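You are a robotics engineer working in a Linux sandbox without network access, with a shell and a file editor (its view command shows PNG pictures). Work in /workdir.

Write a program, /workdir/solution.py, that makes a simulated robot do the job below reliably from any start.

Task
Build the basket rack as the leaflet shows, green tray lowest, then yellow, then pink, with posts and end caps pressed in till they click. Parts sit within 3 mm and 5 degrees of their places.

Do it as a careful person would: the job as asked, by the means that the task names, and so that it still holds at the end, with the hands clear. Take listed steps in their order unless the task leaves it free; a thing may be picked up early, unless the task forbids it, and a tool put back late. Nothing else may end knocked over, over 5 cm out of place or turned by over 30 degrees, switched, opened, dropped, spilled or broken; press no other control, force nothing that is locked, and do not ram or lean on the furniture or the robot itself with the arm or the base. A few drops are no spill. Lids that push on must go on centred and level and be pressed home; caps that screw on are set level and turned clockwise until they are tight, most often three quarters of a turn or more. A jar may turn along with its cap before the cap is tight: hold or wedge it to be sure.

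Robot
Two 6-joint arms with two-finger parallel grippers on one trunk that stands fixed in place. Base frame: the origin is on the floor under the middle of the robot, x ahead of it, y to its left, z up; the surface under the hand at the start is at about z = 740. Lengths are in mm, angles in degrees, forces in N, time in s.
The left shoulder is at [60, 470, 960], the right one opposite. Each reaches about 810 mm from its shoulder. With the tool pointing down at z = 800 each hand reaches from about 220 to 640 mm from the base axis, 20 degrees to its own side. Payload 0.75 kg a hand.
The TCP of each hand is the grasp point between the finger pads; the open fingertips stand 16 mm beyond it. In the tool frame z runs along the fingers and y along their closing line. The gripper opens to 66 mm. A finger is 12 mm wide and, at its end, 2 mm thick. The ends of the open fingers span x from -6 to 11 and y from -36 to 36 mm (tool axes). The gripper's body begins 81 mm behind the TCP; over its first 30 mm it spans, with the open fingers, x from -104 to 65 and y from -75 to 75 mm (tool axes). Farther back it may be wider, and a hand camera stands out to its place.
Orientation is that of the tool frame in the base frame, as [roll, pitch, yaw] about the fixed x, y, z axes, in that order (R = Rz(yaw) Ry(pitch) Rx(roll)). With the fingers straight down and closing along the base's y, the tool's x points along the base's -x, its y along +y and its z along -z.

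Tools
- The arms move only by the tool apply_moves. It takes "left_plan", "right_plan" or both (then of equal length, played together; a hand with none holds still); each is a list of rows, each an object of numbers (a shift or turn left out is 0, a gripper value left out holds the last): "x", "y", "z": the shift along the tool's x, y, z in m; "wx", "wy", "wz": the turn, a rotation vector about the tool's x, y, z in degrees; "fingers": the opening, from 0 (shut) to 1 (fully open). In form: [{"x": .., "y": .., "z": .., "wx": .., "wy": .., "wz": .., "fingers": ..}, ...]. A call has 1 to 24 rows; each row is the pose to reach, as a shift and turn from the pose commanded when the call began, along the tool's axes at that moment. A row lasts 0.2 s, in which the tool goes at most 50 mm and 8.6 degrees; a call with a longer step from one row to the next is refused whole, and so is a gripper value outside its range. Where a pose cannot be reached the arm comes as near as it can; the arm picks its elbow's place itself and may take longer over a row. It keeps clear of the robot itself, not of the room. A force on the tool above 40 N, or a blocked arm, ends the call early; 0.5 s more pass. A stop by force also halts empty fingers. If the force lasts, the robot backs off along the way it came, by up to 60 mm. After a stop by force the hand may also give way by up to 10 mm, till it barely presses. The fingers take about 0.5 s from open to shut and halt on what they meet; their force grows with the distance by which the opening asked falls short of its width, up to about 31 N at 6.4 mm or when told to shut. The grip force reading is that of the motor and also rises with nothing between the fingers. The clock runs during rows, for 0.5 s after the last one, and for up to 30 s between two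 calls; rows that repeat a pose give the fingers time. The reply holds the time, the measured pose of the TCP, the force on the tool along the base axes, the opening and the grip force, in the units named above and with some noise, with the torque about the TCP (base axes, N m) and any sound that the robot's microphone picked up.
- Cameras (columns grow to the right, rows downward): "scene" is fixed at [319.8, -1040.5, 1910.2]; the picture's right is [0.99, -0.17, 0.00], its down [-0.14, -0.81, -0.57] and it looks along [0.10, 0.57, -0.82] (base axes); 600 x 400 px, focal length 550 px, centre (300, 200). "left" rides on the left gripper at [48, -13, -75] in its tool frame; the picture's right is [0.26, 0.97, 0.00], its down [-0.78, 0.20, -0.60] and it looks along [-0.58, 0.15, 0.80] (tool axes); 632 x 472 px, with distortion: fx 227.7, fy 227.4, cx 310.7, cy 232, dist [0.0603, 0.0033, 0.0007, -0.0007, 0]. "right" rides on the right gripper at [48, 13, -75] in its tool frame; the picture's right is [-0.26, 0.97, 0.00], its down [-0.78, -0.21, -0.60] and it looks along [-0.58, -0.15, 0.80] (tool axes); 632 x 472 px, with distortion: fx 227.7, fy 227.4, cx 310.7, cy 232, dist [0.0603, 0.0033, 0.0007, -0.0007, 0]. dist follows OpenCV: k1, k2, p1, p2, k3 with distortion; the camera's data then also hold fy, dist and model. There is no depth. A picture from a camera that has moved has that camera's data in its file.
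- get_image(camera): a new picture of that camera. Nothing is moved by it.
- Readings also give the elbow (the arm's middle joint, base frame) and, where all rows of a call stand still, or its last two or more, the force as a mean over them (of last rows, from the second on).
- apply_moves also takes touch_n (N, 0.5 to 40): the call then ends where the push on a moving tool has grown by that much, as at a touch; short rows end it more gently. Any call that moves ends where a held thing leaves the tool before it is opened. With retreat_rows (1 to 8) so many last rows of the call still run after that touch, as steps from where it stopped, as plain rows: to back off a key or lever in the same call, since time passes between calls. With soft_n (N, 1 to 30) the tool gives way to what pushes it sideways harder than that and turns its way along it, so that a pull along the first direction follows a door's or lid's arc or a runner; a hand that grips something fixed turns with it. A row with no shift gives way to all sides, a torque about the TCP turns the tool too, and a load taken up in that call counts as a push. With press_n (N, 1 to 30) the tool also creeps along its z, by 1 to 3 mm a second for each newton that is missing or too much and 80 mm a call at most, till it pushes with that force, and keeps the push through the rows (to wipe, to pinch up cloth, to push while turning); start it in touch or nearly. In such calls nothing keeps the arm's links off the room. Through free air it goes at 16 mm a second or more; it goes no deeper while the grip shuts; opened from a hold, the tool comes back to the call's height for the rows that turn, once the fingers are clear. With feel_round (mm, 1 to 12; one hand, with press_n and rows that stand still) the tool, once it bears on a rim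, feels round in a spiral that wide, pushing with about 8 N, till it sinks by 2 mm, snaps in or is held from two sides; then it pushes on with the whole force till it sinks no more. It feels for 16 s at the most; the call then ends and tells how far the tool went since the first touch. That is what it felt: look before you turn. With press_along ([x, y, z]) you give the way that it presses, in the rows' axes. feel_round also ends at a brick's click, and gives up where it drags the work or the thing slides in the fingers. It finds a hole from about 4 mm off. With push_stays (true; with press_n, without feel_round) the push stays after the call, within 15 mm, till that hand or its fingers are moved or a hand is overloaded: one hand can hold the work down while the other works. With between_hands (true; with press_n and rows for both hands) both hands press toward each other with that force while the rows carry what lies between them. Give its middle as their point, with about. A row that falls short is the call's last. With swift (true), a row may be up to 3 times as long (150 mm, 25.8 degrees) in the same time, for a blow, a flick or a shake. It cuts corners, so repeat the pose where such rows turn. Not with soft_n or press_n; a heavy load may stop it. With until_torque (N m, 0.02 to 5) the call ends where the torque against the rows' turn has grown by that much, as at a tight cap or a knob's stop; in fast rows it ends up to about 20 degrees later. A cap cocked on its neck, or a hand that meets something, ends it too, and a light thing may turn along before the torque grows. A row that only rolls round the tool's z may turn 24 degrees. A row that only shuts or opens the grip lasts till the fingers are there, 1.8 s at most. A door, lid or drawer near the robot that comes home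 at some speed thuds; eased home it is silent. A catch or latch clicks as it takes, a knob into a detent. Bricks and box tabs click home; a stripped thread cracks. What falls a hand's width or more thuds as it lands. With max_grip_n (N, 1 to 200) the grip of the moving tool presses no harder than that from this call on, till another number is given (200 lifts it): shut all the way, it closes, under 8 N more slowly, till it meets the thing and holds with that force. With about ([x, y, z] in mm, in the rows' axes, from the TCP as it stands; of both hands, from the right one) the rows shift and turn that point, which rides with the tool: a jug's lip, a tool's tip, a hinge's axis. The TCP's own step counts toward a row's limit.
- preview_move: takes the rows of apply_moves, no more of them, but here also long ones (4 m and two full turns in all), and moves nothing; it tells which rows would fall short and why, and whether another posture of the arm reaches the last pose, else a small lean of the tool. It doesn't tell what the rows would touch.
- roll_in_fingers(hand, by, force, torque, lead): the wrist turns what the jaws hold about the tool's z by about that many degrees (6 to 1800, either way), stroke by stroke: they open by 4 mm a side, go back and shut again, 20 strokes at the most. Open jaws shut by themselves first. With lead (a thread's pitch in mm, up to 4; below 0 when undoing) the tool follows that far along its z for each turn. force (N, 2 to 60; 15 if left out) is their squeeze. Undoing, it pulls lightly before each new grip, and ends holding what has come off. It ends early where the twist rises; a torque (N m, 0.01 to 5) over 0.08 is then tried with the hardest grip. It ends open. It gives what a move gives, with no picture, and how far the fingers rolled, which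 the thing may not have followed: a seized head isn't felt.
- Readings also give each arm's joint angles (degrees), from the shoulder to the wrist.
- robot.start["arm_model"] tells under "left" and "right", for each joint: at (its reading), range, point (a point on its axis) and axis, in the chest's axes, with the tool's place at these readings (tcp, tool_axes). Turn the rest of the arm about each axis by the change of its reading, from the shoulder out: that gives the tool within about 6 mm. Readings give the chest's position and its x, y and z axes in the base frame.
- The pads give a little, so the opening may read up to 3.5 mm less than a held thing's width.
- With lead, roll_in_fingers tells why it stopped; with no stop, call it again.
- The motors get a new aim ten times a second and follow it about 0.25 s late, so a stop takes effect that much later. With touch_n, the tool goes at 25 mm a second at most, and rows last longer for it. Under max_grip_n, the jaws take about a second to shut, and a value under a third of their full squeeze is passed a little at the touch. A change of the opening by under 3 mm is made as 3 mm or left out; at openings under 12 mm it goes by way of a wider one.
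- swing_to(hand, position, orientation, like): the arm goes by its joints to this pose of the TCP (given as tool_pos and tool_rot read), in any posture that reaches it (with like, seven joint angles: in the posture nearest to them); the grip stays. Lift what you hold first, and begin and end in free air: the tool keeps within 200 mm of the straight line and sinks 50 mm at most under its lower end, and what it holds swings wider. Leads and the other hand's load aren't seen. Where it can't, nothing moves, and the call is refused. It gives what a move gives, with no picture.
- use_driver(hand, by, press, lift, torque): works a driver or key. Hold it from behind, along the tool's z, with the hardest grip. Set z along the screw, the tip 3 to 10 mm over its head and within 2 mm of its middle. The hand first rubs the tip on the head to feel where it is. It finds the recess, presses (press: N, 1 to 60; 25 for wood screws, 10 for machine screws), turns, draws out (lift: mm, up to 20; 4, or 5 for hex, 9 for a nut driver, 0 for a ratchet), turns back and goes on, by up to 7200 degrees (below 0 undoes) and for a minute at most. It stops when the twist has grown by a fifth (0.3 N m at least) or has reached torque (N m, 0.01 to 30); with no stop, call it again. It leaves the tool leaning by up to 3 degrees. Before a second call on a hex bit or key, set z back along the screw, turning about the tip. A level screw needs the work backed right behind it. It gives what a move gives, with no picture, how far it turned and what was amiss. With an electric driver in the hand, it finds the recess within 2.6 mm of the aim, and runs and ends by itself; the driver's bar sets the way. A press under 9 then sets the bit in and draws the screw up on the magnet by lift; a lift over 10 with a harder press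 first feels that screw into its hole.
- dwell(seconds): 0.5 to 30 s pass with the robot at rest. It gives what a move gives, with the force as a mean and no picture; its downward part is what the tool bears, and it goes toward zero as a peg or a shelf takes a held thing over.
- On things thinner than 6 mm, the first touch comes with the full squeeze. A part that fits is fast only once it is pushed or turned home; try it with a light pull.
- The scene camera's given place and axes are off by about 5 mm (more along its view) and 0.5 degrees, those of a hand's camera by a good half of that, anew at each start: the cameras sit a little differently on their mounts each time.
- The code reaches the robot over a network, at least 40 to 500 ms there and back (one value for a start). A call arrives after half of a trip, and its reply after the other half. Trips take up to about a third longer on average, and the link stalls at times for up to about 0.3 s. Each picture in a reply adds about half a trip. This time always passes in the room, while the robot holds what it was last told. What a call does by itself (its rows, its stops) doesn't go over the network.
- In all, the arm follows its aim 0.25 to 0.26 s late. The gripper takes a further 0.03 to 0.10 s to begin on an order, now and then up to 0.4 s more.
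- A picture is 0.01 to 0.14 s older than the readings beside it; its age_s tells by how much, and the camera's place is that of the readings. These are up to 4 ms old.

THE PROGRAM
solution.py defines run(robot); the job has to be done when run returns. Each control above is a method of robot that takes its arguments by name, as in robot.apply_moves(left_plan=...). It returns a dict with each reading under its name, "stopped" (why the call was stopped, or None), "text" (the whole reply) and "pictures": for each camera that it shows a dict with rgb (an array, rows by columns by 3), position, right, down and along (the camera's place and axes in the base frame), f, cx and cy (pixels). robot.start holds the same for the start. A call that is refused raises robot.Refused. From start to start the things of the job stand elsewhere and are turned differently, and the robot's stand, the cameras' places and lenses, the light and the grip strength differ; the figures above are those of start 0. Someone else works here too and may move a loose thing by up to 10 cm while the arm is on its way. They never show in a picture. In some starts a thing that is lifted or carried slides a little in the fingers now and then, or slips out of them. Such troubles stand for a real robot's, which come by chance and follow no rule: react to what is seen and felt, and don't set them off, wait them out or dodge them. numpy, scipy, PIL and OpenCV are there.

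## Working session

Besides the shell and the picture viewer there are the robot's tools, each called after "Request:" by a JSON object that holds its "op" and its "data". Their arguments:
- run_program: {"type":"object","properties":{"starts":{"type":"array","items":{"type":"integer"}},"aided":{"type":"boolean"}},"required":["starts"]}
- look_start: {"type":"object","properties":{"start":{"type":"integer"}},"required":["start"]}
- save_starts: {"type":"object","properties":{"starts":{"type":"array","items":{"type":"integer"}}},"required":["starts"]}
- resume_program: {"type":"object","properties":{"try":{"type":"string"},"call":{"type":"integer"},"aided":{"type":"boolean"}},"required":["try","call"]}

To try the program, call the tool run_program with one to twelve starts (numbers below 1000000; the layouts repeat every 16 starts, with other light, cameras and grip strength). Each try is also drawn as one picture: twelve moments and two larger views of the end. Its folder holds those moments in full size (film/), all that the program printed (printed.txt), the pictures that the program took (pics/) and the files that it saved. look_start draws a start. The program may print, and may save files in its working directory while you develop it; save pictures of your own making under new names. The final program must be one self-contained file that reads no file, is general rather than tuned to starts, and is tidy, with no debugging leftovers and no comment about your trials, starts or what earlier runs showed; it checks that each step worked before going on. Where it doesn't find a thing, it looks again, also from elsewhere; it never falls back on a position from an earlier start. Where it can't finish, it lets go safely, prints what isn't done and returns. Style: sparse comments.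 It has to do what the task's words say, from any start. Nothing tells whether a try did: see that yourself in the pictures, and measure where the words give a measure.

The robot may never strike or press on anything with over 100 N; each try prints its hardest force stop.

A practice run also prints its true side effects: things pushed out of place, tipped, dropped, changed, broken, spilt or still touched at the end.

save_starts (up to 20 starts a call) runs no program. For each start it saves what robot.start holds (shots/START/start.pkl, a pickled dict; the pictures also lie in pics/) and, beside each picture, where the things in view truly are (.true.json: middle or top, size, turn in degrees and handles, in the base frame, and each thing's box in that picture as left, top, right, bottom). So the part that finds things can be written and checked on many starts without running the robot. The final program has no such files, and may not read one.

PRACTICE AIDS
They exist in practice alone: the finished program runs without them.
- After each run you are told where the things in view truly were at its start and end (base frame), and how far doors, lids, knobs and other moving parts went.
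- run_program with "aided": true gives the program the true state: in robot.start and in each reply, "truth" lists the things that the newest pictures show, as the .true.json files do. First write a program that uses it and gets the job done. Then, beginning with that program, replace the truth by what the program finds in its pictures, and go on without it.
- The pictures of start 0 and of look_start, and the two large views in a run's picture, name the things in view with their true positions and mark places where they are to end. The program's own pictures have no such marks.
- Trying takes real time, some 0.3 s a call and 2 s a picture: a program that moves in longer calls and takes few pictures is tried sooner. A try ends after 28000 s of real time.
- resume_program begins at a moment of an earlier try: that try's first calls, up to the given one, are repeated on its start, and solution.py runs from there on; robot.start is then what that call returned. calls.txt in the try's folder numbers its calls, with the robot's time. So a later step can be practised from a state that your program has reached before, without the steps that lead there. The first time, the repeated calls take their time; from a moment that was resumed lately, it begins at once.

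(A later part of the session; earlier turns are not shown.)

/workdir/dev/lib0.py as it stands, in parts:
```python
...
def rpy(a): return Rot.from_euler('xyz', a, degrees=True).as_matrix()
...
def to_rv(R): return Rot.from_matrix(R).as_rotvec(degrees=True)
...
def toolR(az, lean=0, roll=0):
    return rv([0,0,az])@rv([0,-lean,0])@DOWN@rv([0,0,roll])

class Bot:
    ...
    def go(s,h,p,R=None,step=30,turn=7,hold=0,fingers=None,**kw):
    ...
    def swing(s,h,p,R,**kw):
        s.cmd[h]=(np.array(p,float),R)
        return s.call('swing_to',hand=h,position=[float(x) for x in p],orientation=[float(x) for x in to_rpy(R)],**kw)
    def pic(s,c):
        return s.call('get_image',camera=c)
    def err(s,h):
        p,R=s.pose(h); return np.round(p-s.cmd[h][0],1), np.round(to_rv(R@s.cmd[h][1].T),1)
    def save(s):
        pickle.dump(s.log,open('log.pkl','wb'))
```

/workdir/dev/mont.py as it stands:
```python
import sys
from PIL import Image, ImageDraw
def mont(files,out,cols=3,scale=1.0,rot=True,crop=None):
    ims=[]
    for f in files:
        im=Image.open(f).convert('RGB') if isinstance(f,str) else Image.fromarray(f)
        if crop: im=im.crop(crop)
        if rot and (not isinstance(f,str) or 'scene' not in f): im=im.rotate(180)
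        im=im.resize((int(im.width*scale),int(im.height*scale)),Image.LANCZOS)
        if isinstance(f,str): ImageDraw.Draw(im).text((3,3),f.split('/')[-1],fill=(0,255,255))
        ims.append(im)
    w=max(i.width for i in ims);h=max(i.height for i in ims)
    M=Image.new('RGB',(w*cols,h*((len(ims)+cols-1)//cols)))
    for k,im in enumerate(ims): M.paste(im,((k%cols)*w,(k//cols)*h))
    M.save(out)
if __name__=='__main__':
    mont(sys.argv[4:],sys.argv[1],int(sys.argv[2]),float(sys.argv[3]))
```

View /workdir/v/a.png

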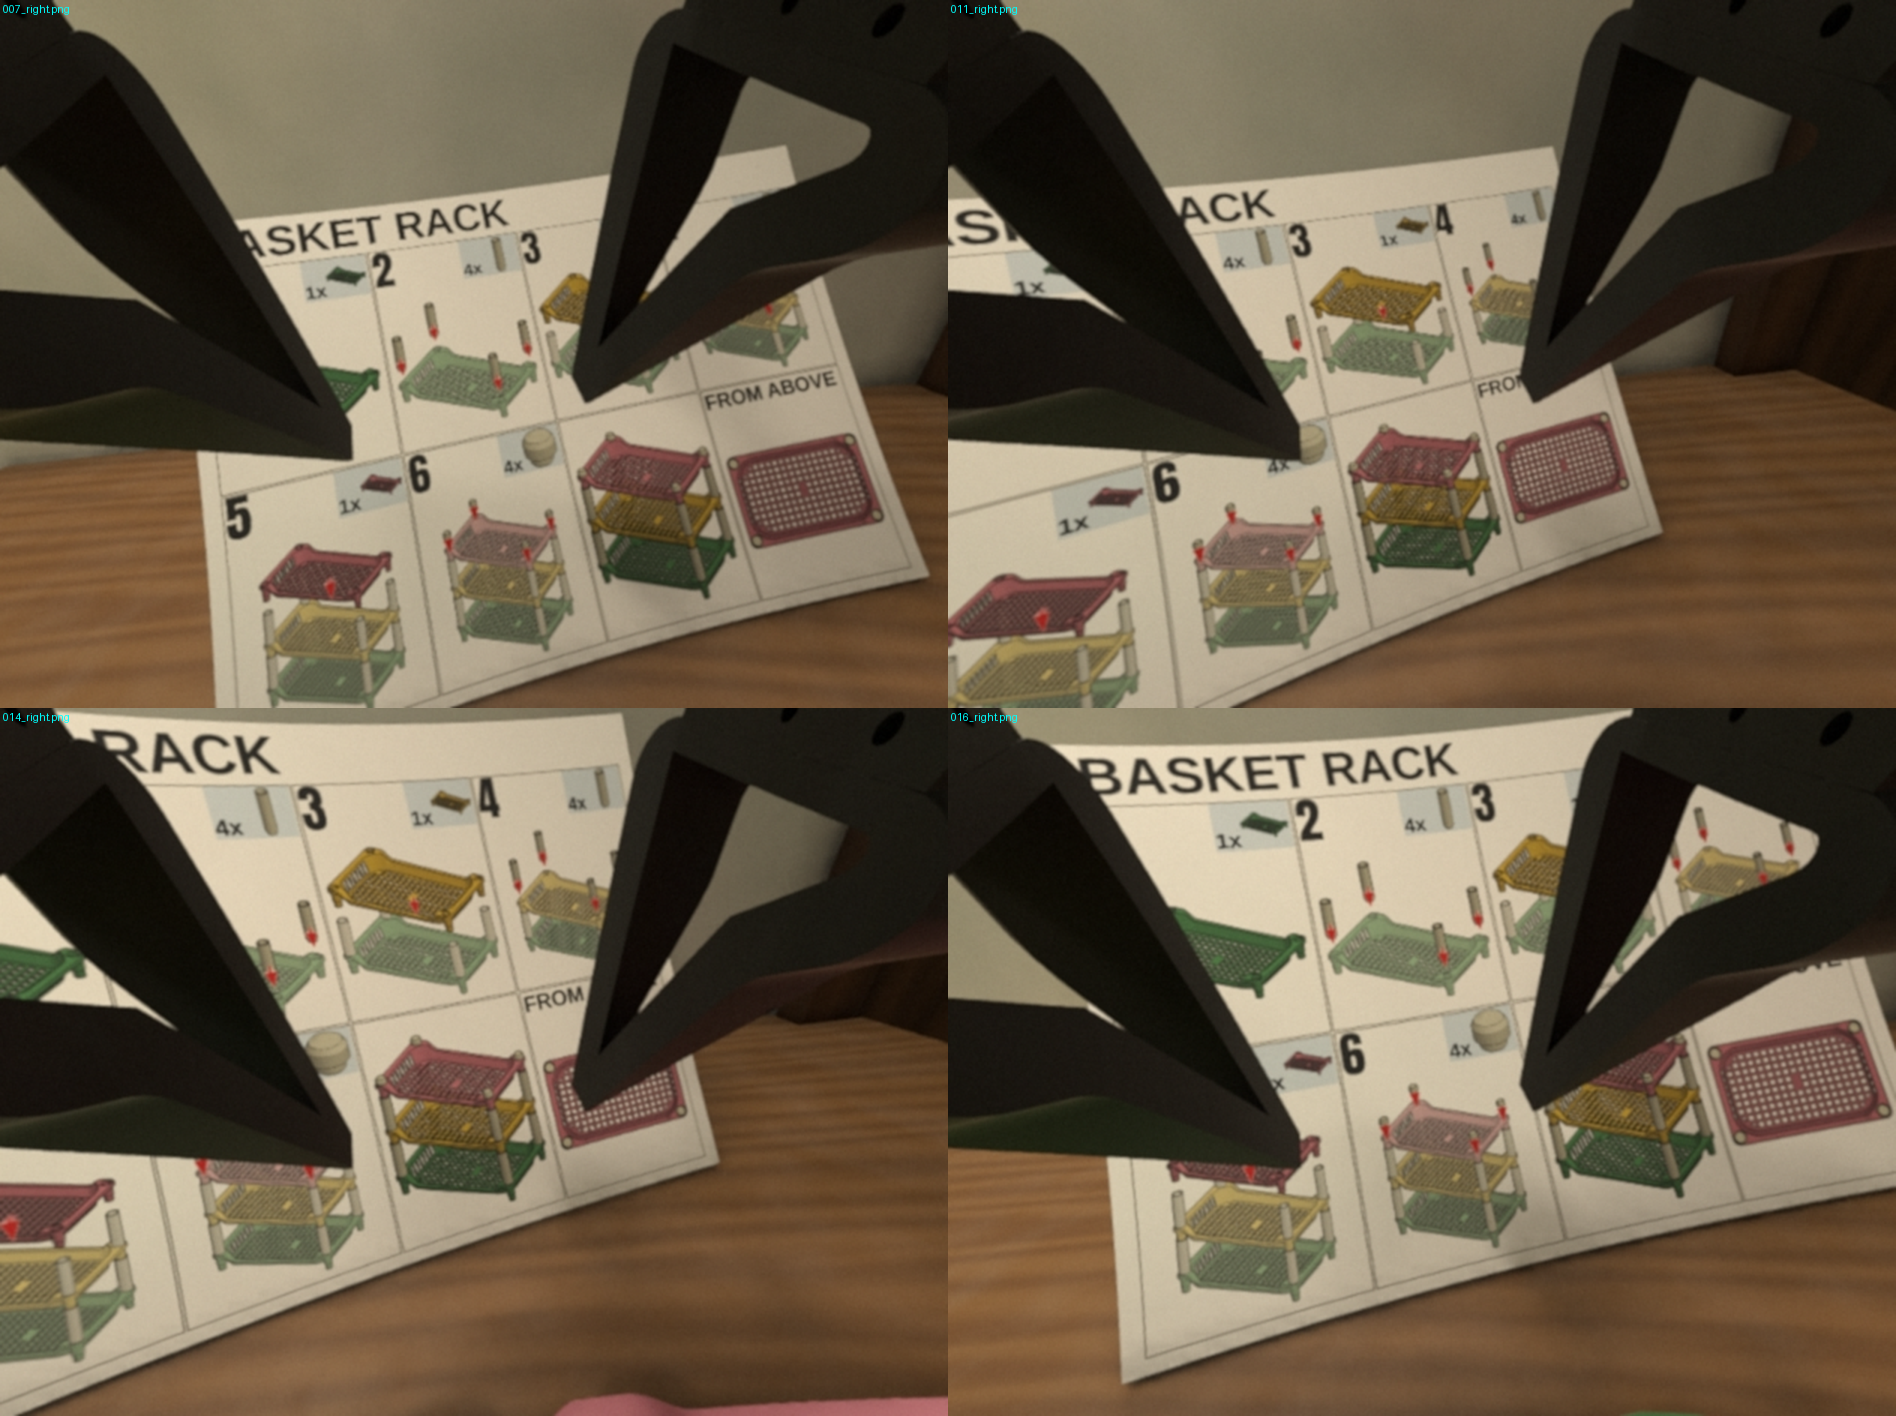

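View /workdir/v/b.png

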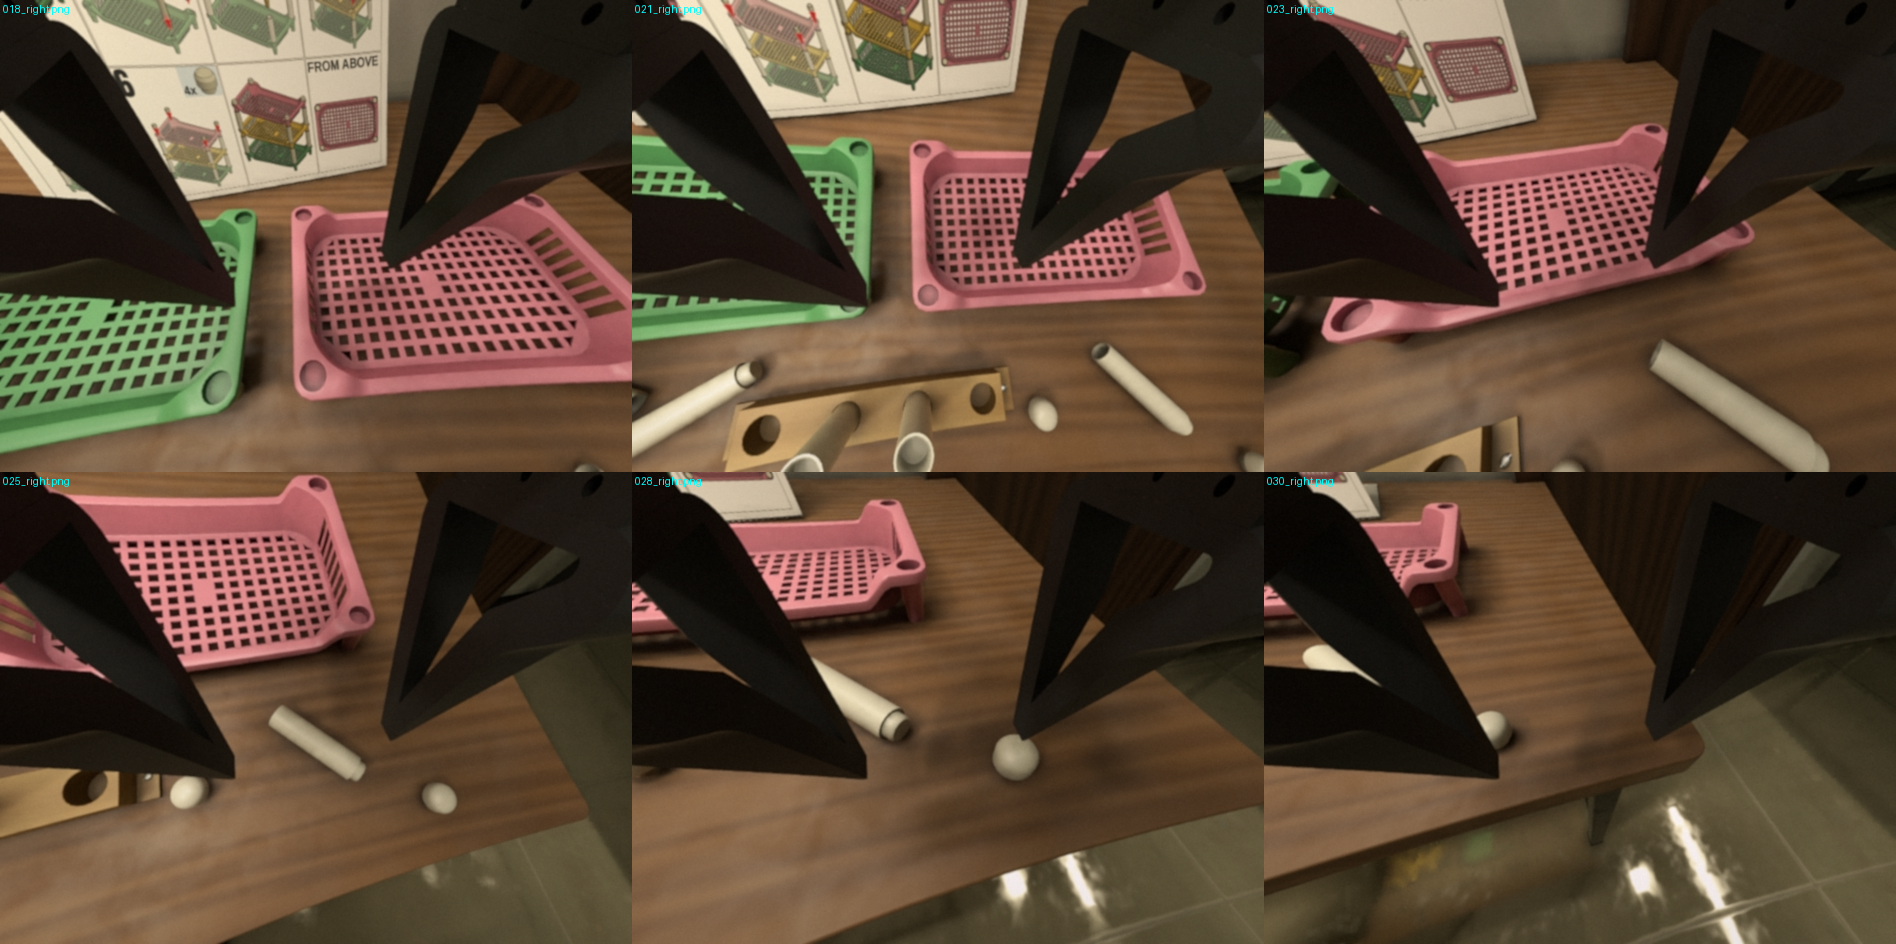

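```bash
cd /workdir; cat > dev/kin.py <<'EOF'

SH={'left':np.array([60.,470,960]),'right':np.array([60.,-470,960])}
SG={'left':np.array([-1.,1,1,-1,1,-1]),'right':np.ones(6)}
L1,A1,L2,L3=np.hypot(300,60),np.degrees(np.arctan2(60,300)),300.,200.
LO=np.array([-175,-104,2,-175,-105,-175.]); HI=np.array([175,70,178,175,126,175.])
def Rz(a):
    c,s=np.cos(np.radians(a)),np.sin(np.radians(a)); return np.array([[c,-s,0],[s,c,0],[0,0,1]])
def Ry(a):
    c,s=np.cos(np.radians(a)),np.sin(np.radians(a)); return np.array([[c,0,s],[0,1,0],[-s,0,c]])
def joints(r,h):
    q=np.array(r[h+'_joint angles'],float)[[0,1,3,4,5,6]]; return q*SG[h]
def fk(h,q):
    A=Rz(q[0]); e=SH[h]+A@Ry(q[1]+A1)[:,2]*L1; B=A@Ry(q[1]+q[2]); w=e+B[:,2]*L2
    R=B@Rz(q[3])@Ry(q[4])@Rz(q[5]); return w+R[:,2]*L3,R
def ik(h,p,R,near=None):
    w=np.asarray(p,float)-R[:,2]*L3-SH[h]; d=np.linalg.norm(w)
    if d>L1+L2-1e-6: return None
    a=np.degrees(np.arctan2(w[1],w[0])); th=np.degrees(np.arctan2(np.hypot(w[0],w[1]),w[2]))
    al=np.degrees(np.arccos((L1**2+d*d-L2**2)/(2*L1*d))); be=np.degrees(np.arccos((L2**2+d*d-L1**2)/(2*L2*d)))
    s=th-al-A1; e=th+be-s
    M=(Rz(a)@Ry(s+e)).T@R
    p5=np.degrees(np.arccos(np.clip(M[2,2],-1,1))); r4=np.degrees(np.arctan2(M[1,2],M[0,2])); r6=np.degrees(np.arctan2(M[2,1],-M[2,0]))
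    wrap=lambda x:(x+180)%360-180
    S=[np.array([a,s,e,r4,p5,r6]),np.array([a,s,e,wrap(r4+180),-p5,wrap(r6+180)])]
    if near is None: return S[0]
    return min(S,key=lambda q:np.abs(q-near).sum())
def like(h,q):
    q=q*SG[h]; return [float(x) for x in [q[0],q[1],0,q[2],q[3],q[4],q[5]]]
CAMP={'left':np.array([48.,-13,-75]),'right':np.array([48.,13,-75])}
def cam_of(p): return np.array(p['position'],float),np.column_stack([p['right'],p['down'],p['along']])
EOF
cat > /tmp/t.py <<'EOF'
exec(open('dev/lib0.py').read()+open('dev/kin.py').read())
L=pickle.load(open('runs/002_start0/log.pkl','rb'))
np.set_printoptions(precision=3,suppress=True,linewidth=150)
for i,(n,kw,r,c) in enumerate(L):
    if n=='apply_moves':
        q=joints(r,'right'); p,R=fk('right',q); p1,R1=np.array(r['right_tool_pos']),rpy(r['right_tool_rot'])
        cp,cR=cam_of(L[i+1][2]['pictures']['right'])
        print(p-p1,to_rv(R@R1.T),ik('right',p1,R1,q)-q, R1.T@(cp-p1), to_rv(R1.T@cR))
for s in range(0,16,3):
    r=pickle.load(open(f'shots/{s}/start.pkl','rb'))
    for h in ('left','right'):
        q=joints(r,h); p,R=fk(h,q); p1,R1=np.array(r[h+'_tool_pos']),rpy(r[h+'_tool_rot']);cp,cR=cam_of(r['pictures'][h])
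        print(h,p-p1,to_rv(R@R1.T),R1.T@(cp-p1), to_rv(R1.T@cR), r['pictures'][h]['f'], r['pictures'][h]['dist'],r['pictures'][h]['cx'], r['arm_model'][h]['point'][1])
EOF
python3 /tmp/t.py
```

```text
[ 0.208 -0.153 -0.38 ] [-0.016  0.009 -0.033] [ 0.023 -0.045 -0.005  0.012  0.036 -0.011] [ 47.948  12.827 -74.262] [-25.697 -33.237 100.75 ]
[0.29  0.206 0.184] [-0.006  0.011  0.03 ] [-0.005 -0.106  0.221 -0.009 -0.128  0.027] [ 47.197  12.929 -73.79 ] [-25.771 -33.489 100.81 ]
[-0.151  0.536 -0.774] [0.002 0.072 0.115] [-0.027 -0.283  0.438 -0.072 -0.217  0.09 ] [ 48.348  12.948 -73.808] [-25.773 -33.387 100.777]
[ 0.065  0.16  -0.118] [0.014 0.076 0.11 ] [ 0.019 -1.197  2.4   -0.116 -1.261  0.181] [ 48.304  12.975 -73.938] [-25.673 -33.286 100.797]
[0.632 0.773 0.056] [ 0.028 -0.088  0.119] [-0.041 -0.156  0.269 -0.05  -0.02   0.09 ] [ 48.58   12.775 -73.674] [-25.64  -33.303 100.786]
[ 0.587 -0.011 -0.836] [-0.05  -0.004  0.085] [ 0.01  -0.213  0.243  0.008 -0.037  0.103] [ 48.1    12.88  -73.213] [-25.704 -33.37  100.769]
[0.289 0.564 0.091] [-0.038 -0.071  0.079] [-0.047 -0.116  0.223  0.047 -0.055  0.034] [ 47.629  12.943 -73.99 ] [-25.815 -33.589 100.749]
[ 0.591 -0.059 -0.001] [ 0.015 -0.065  0.092] [ 0.022 -0.064  0.11   0.004  0.019  0.114] [ 48.867  12.842 -73.68 ] [-25.617 -33.182 100.839]
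[ 0.281 -0.149 -0.098] [0.065 0.072 0.058] [ 0.043 -0.109  0.163 -0.04  -0.112  0.114] [ 47.473  12.925 -74.827] [-25.517 -33.156 100.832]
[ 0.431  0.367 -0.291] [-0.009 -0.02   0.014] [-0.056 -0.086  0.077  0.009  0.029 -0.046] [ 48.544  13.303 -73.995] [-25.888 -33.495 100.816]
[ 0.483 -0.169 -0.581] [ 0.055 -0.04  -0.051] [ 0.049 -0.12   0.078 -0.059  0.074  0.031] [ 48.067  12.757 -73.984] [-25.621 -33.283 100.861]
[ 0.721 -0.199 -0.155] [ 0.011  0.039 -0.054] [-0.022 -0.135  0.192  0.008 -0.095 -0.083] [ 48.258  12.941 -73.149] [-26.09  -33.613 100.719]
[ 0.177 -0.176 -0.436] [ 0.068  0.043 -0.065] [ 0.019 -0.138  0.103 -0.037 -0.042 -0.017] [ 48.106  13.033 -74.245] [-25.671 -33.276 100.807]
[ 0.307 -0.375 -0.087] [-0.067 -0.003 -0.015] [-0.039 -0.049  0.058 -0.088  0.067  0.06 ] [ 48.178  13.493 -73.745] [-25.725 -33.809 101.167]
[ 0.308 -0.001 -0.327] [0.041 0.122 0.091] [ 0.032 -0.161  0.118 -0.052 -0.08   0.148] [ 47.334  12.834 -74.718] [-25.429 -33.321 100.852]
left [ 0.449 -0.411 -0.503] [ 0.034 -0.012 -0.093] [ 47.893 -13.064 -74.578] [-31.168 -23.958  72.529] 227.7 [ 0.06   0.003  0.001 -0.001  0.   ] 310.7 [60.0, 470.0, 0.0]
right [-0.069  0.323 -0.85 ] [-0.101  0.13   0.094] [ 47.957  12.803 -74.03 ] [-25.64  -33.322 100.783] 227.7 [ 0.06   0.003  0.001 -0.001  0.   ] 310.7 [60.0, -470.0, 0.0]
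left [ 0.216 -0.037 -0.815] [-0.018 -0.006  0.007] [ 48.928 -11.837 -74.582] [-31.145 -24.054  72.41 ] 227.7 [ 0.06   0.003  0.001 -0.001  0.   ] 310.7 [60.0, 470.0, 0.0]
right [ 0.797 -0.154 -0.495] [ 0.005  0.037 -0.007] [ 48.427  12.584 -73.974] [-25.689 -33.34  100.764] 227.7 [ 0.06   0.003  0.001 -0.001  0.   ] 310.7 [60.0, -470.0, 0.0]
left [ 0.456 -0.476 -0.217] [ 0.041 -0.004  0.005] [ 48.635 -12.663 -74.827] [-31.158 -23.99   72.504] 227.7 [ 0.06   0.003  0.001 -0.001  0.   ] 310.7 [60.0, 470.0, 0.0]
right [ 0.311  0.075 -0.811] [0.02  0.045 0.078] [ 48.649  12.733 -74.047] [-25.661 -33.385 100.849] 227.7 [ 0.06   0.003  0.001 -0.001  0.   ] 310.7 [60.0, -470.0, 0.0]
left [ 0.34  -0.709 -0.236] [-0.11   0.049  0.002] [ 47.971 -12.714 -74.695] [-31.098 -23.942  72.465] 227.7 [ 0.06   0.003  0.001 -0.001  0.   ] 310.7 [60.0, 470.0, 0.0]
right [ 0.5   -0.182 -0.024] [-0.06   0.001 -0.001] [ 48.41   12.981 -73.895] [-25.596 -33.354 100.813] 227.7 [ 0.06   0.003  0.001 -0.001  0.   ] 310.7 [60.0, -470.0, 0.0]
left [-0.499 -0.127 -0.965] [ 0.108  0.096 -0.1  ] [ 48.44  -13.005 -74.394] [-31.173 -24.014  72.457] 227.7 [ 0.06   0.003  0.001 -0.001  0.   ] 310.7 [60.0, 470.0, 0.0]
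right [ 0.482  0.308 -0.317] [-0.08   0.032  0.098] [ 48.071  13.295 -73.843] [-25.706 -33.467 100.76 ] 227.7 [ 0.06   0.003  0.001 -0.001  0.   ] 310.7 [60.0, -470.0, 0.0]
left [ 0.192 -0.238  0.04 ] [-0.026  0.067 -0.097] [ 47.62  -12.78  -74.677] [-31.187 -23.958  72.43 ] 227.7 [ 0.06   0.003  0.001 -0.001  0.   ] 310.7 [60.0, 470.0, 0.0]
right [ 0.53   0.028 -0.509] [-0.022  0.068 -0.006] [ 48.153  13.207 -73.834] [-25.729 -33.415 100.724] 227.7 [ 0.06   0.003  0.001 -0.001  0.   ] 310.7 [60.0, -470.0, 0.0]
```

```bash
cd /workdir; cat > dev/e2.py <<'EOF'
POSES=[([560,-475,900],toolR(0,-25)),([540,-400,870],toolR(0,-30)),([540,-540,870],toolR(0,-30)),([560,-420,860],toolR(30,-10)),
 ([540,-560,860],toolR(-30,-10)),([500,-475,880],toolR(0,0)),([570,-520,850],toolR(-80,-10)),([570,-430,850],toolR(80,-10)),
 ([520,-600,830],toolR(0,-25)),([470,-600,790],toolR(10,10)),([465,-640,800],toolR(20,30)),([560,-660,800],toolR(70,25)),([560,-660,900],toolR(70,25)),
 ([590,-475,930],toolR(25,36,180)),([590,-400,860],toolR(30,40,180)),([590,-550,860],toolR(20,40,180)),([500,-350,850],toolR(40,45,180)),([420,-338,880],toolR(45,45,180)),([406,-545,830],toolR(20,36,180))]
def run(robot):
    b=Bot(robot)
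    b.go('right',[450,-400,1000],toolR(0,0))
    for p,R in POSES:
        q=ik('right',p,R)
        if np.linalg.norm(to_rv(R.T@b.cmd['right'][1]))>100:
            b.go('right',b.cmd['right'][0]+[0,0,100])
            r=b.swing('right',np.array(p)+[0,0,80],R,like=like('right',q)); print(r['text'])
        r=b.go('right',p,R); print(r['stopped'],r['time_s'],b.err('right'),r['right_force'],r['right_joint angles'],'reach' in r['text'])
        b.pic('right')
    b.save()
EOF
cat dev/lib0.py dev/kin.py dev/e2.py > solution.py; python3 -c "
exec(open('solution.py').read())
for p,R in POSES:
    q=ik('right',p,R); print(p,None if q is None else q.round(0))
"
```

```text
[560, -475, 900] [ -0.  57.  31.  -0. 117.  -1.]
[540, -400, 870] [  7.  58.  38.   4. 115.   8.]
[540, -540, 870] [ -7.  58.  38.  -4. 115.  -8.]
[560, -420, 860] [  7.  42.  64.  -4.  83. -22.]
[540, -560, 860] [-12.  40.  69.   3.  81.  17.]
[500, -475, 880] [-1. 23. 94.  0. 64. -1.]
[570, -520, 850] [-9. 41. 69. 10. 74. 68.]
[570, -430, 850] [  8.  40.  70. -10.  73. -69.]
[520, -600, 830] [-13.  52.  55.  -6.  97. -13.]
[470, -600, 790] [-20.  27. 109.   8.  36. -36.]
[465, -640, 800] [-33.  25. 115.  52.  31. -97.]
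[560, -660, 800] [ -30.   50.   64.   26.   72. -109.]
[560, -660, 900] [ -30.   43.   58.   25.   84. -103.]
[590, -475, 930] [ -7.  20.  96.  32.  37. 127.]
[590, -400, 860] [  1.  26. 103.  53.  23. 106.]
[590, -550, 860] [-17.  27. 101.  54.  29. 100.]
[500, -350, 850] [  5.  18. 124.  93.  24.  60.]
[420, -338, 880] [  7.   3. 139.  90.  26.  61.]
[406, -545, 830] [-26.   9. 140.  80.  25.  61.]
```

Request:
{"op": "run_program", "data": {"starts": [0]}}

```text
start 0: the program ran to its end; ended at 58 s after 43 calls; force stops 0; side effects: none; picture: runs/003_start0/film.png
truly, at the start (base frame, mm): basket tray middle [572.0, -160.0, 762.0], turned -90.0 degrees; basket tray middle [585.0, 183.0, 762.0], turned -81.0 degrees; basket tray middle [572.0, -475.0, 762.0], turned -90.0 degrees; rack post middle [361.0, 139.0, 751.0], turned -162.0 degrees; rack post middle [412.0, 17.0, 786.0], turned -90.0 degrees; rack post middle [412.0, -38.0, 786.0], turned -90.0 degrees; rack post middle [457.0, -97.0, 751.0], turned 66.0 degrees; rack post middle [433.0, -171.0, 751.0], turned -63.0 degrees; rack post middle [412.0, -283.0, 786.0], turned -90.0 degrees; rack post middle [412.0, -338.0, 786.0], turned -90.0 degrees; rack post middle [406.0, -545.0, 751.0], turned -138.0 degrees; end cap middle [406.0, 231.0, 750.0], turned -120.0 degrees; end cap middle [446.0, 160.0, 750.0], turned 107.0 degrees; end cap middle [393.0, -447.0, 750.0], turned -100.0 degrees; end cap middle [342.0, -630.0, 750.0], turned 91.0 degrees
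truly, at the end (base frame, mm): basket tray middle [572.0, -160.0, 762.0], turned -90.0 degrees; basket tray middle [585.0, 183.0, 762.0], turned -81.0 degrees; basket tray middle [572.0, -475.0, 762.0], turned -90.0 degrees; rack post middle [361.0, 139.0, 751.0], turned -162.0 degrees; rack post middle [412.0, 17.0, 786.0], turned -90.0 degrees; rack post middle [412.0, -38.0, 786.0], turned -90.0 degrees; rack post middle [457.0, -97.0, 751.0], turned 66.0 degrees; rack post middle [433.0, -171.0, 751.0], turned -63.0 degrees; rack post middle [412.0, -283.0, 786.0], turned -90.0 degrees; rack post middle [412.0, -338.0, 786.0], turned -90.0 degrees; rack post middle [406.0, -545.0, 751.0], turned -138.0 degrees; end cap middle [406.0, 231.0, 750.0], turned -120.0 degrees; end cap middle [446.0, 160.0, 750.0], turned 107.0 degrees; end cap middle [393.0, -447.0, 750.0], turned -100.0 degrees; end cap middle [342.0, -630.0, 750.0], turned 91.0 degrees
ht_gripper_width: 66.1
right_grasp_force: 0.1
right_joint angles: [7.9, 37.4, 0.0, 62.5, -9.4, 85.0, -70.5]
right_elbow: [287.0, -437.9, 1162.1]
chest position: [-0.1, 0.1, 959.9]
chest axes: [[1.0, 0.0, 0.0], [0.0, 1.0, 0.0], [0.0, 0.0, 1.0]]
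None 25.8 (array([-0.8, -2. , -4.2]), array([0. , 0.8, 0.1])) [0.6, -1.1, 0.8] [7.9, 41.0, 0.0, 69.4, -9.8, 73.6, -69.1] False
None 29.4 (array([-4. ,  0.2, -7.7]), array([0.5, 1.2, 0.4])) [-6.8, 1.8, 1.0] [-13.5, 52.7, 0.0, 55.4, -5.7, 97.6, -13.6] False
None 31.7 (array([ -5.7,   3.2, -12.3]), array([0.3, 2.1, 0.1])) [3.2, -0.4, -3.0] [-19.6, 28.6, 0.0, 108.3, 7.6, 36.7, -35.5] False
None 33.7 (array([-3.2,  2.3, -9.6]), array([ 0.4,  1.4, -0.1])) [1.7, -1.7, -0.7] [-33.0, 26.6, 0.0, 115.4, 50.9, 30.4, -95.8] False
None 36.5 (array([ -7.,   2., -10.]), array([ 0.6,  1.3, -0.8])) [-4.7, 2.9, 1.9] [-29.9, 50.7, 0.0, 65.5, 26.0, 71.2, -108.9] False
None 38.5 (array([ -5.7,   1.1, -24.2]), array([ 1.1,  2.5, -0.1])) [0.5, -0.8, -2.1] [-29.9, 45.2, 0.0, 58.9, 24.5, 83.8, -103.6] False
time_s: 44.4
left_tool_pos: [338.5, 100.0, 1003.8]
left_tool_rot: [179.0, -0.8, 179.7]
left_force: [-0.2, 0.7, 0.0]
left_torque: [-0.01, 0.02, 0.02]
left_gripper_width: 66.1
left_grasp_force: 0.1
left_joint angles: [53.0, 22.1, 0.0, 70.2, 0.1, 89.1, 52.7]
left_elbow: [161.1, 336.0, 1216.0]
right_tool_pos: [589.5, -477.2, 991.8]
right_tool_rot: [-179.0, -34.1, 24.8]
right_force: [5.2, -1.0, -0.2]
right_torque: [-0.04, 0.08, 0.05]
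right_gripper_width: 66.1
right_grasp_force: 0.1
right_joint angles: [-7.6, 16.5, 0.0, 87.7, 24.7, 49.2, 135.4]
right_elbow: [200.9, -489.1, 1231.0]
chest position: [-0.1, 0.1, 959.9]
chest axes: [[1.0, 0.0, 0.0], [0.0, 1.0, 0.0], [0.0, 0.0, 1.0]]
None 45.7 (array([-0.9, -1.4, -4.6]), array([ 0. ,  0.9, -0. ])) [0.5, 0.0, 1.4] [-7.5, 20.3, 0.0, 95.9, 31.1, 37.5, 127.0] False
None 47.7 (array([-1.2, -0.4, -3.3]), array([-0.2,  0.7,  0.1])) [0.3, -0.5, 1.5] [0.8, 26.6, 0.0, 102.8, 51.7, 23.4, 107.3] False
None 50.0 (array([-5.8,  2.8, -9.4]), array([0.4, 1.3, 0.2])) [-3.4, 1.5, 1.0] [-16.7, 28.1, 0.0, 101.4, 53.6, 28.7, 100.1] False
None 52.8 (array([ -4.5,  -1.1, -12.1]), array([-0.4,  1.6,  0.2])) [3.1, -0.1, -1.8] [5.0, 19.2, 0.0, 124.4, 92.7, 23.9, 60.3] False
None 54.5 (array([-0.9, -2. , -8.9]), array([-0.3,  0.9, -0.2])) [2.2, 0.4, -2.2] [6.8, 4.5, 0.0, 138.6, 90.7, 25.7, 60.1] False
None 57.3 (array([-6.3,  3.7, -4.7]), array([0.2, 0.8, 0.5])) [-1.9, 1.7, 1.0] [-26.0, 9.1, 0.0, 140.4, 79.9, 25.6, 60.6] False
```

```bash
cd /workdir; P=runs/003_start0/pics; F=($(ls $P/*_right.png | tail -n +2)); python3 dev/mont.py v/a.png 3 1 ${F[@]:0:9};  python3 dev/mont.py v/b.png 3 1 ${F[@]:9:10}
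```

```text
(no output)
```

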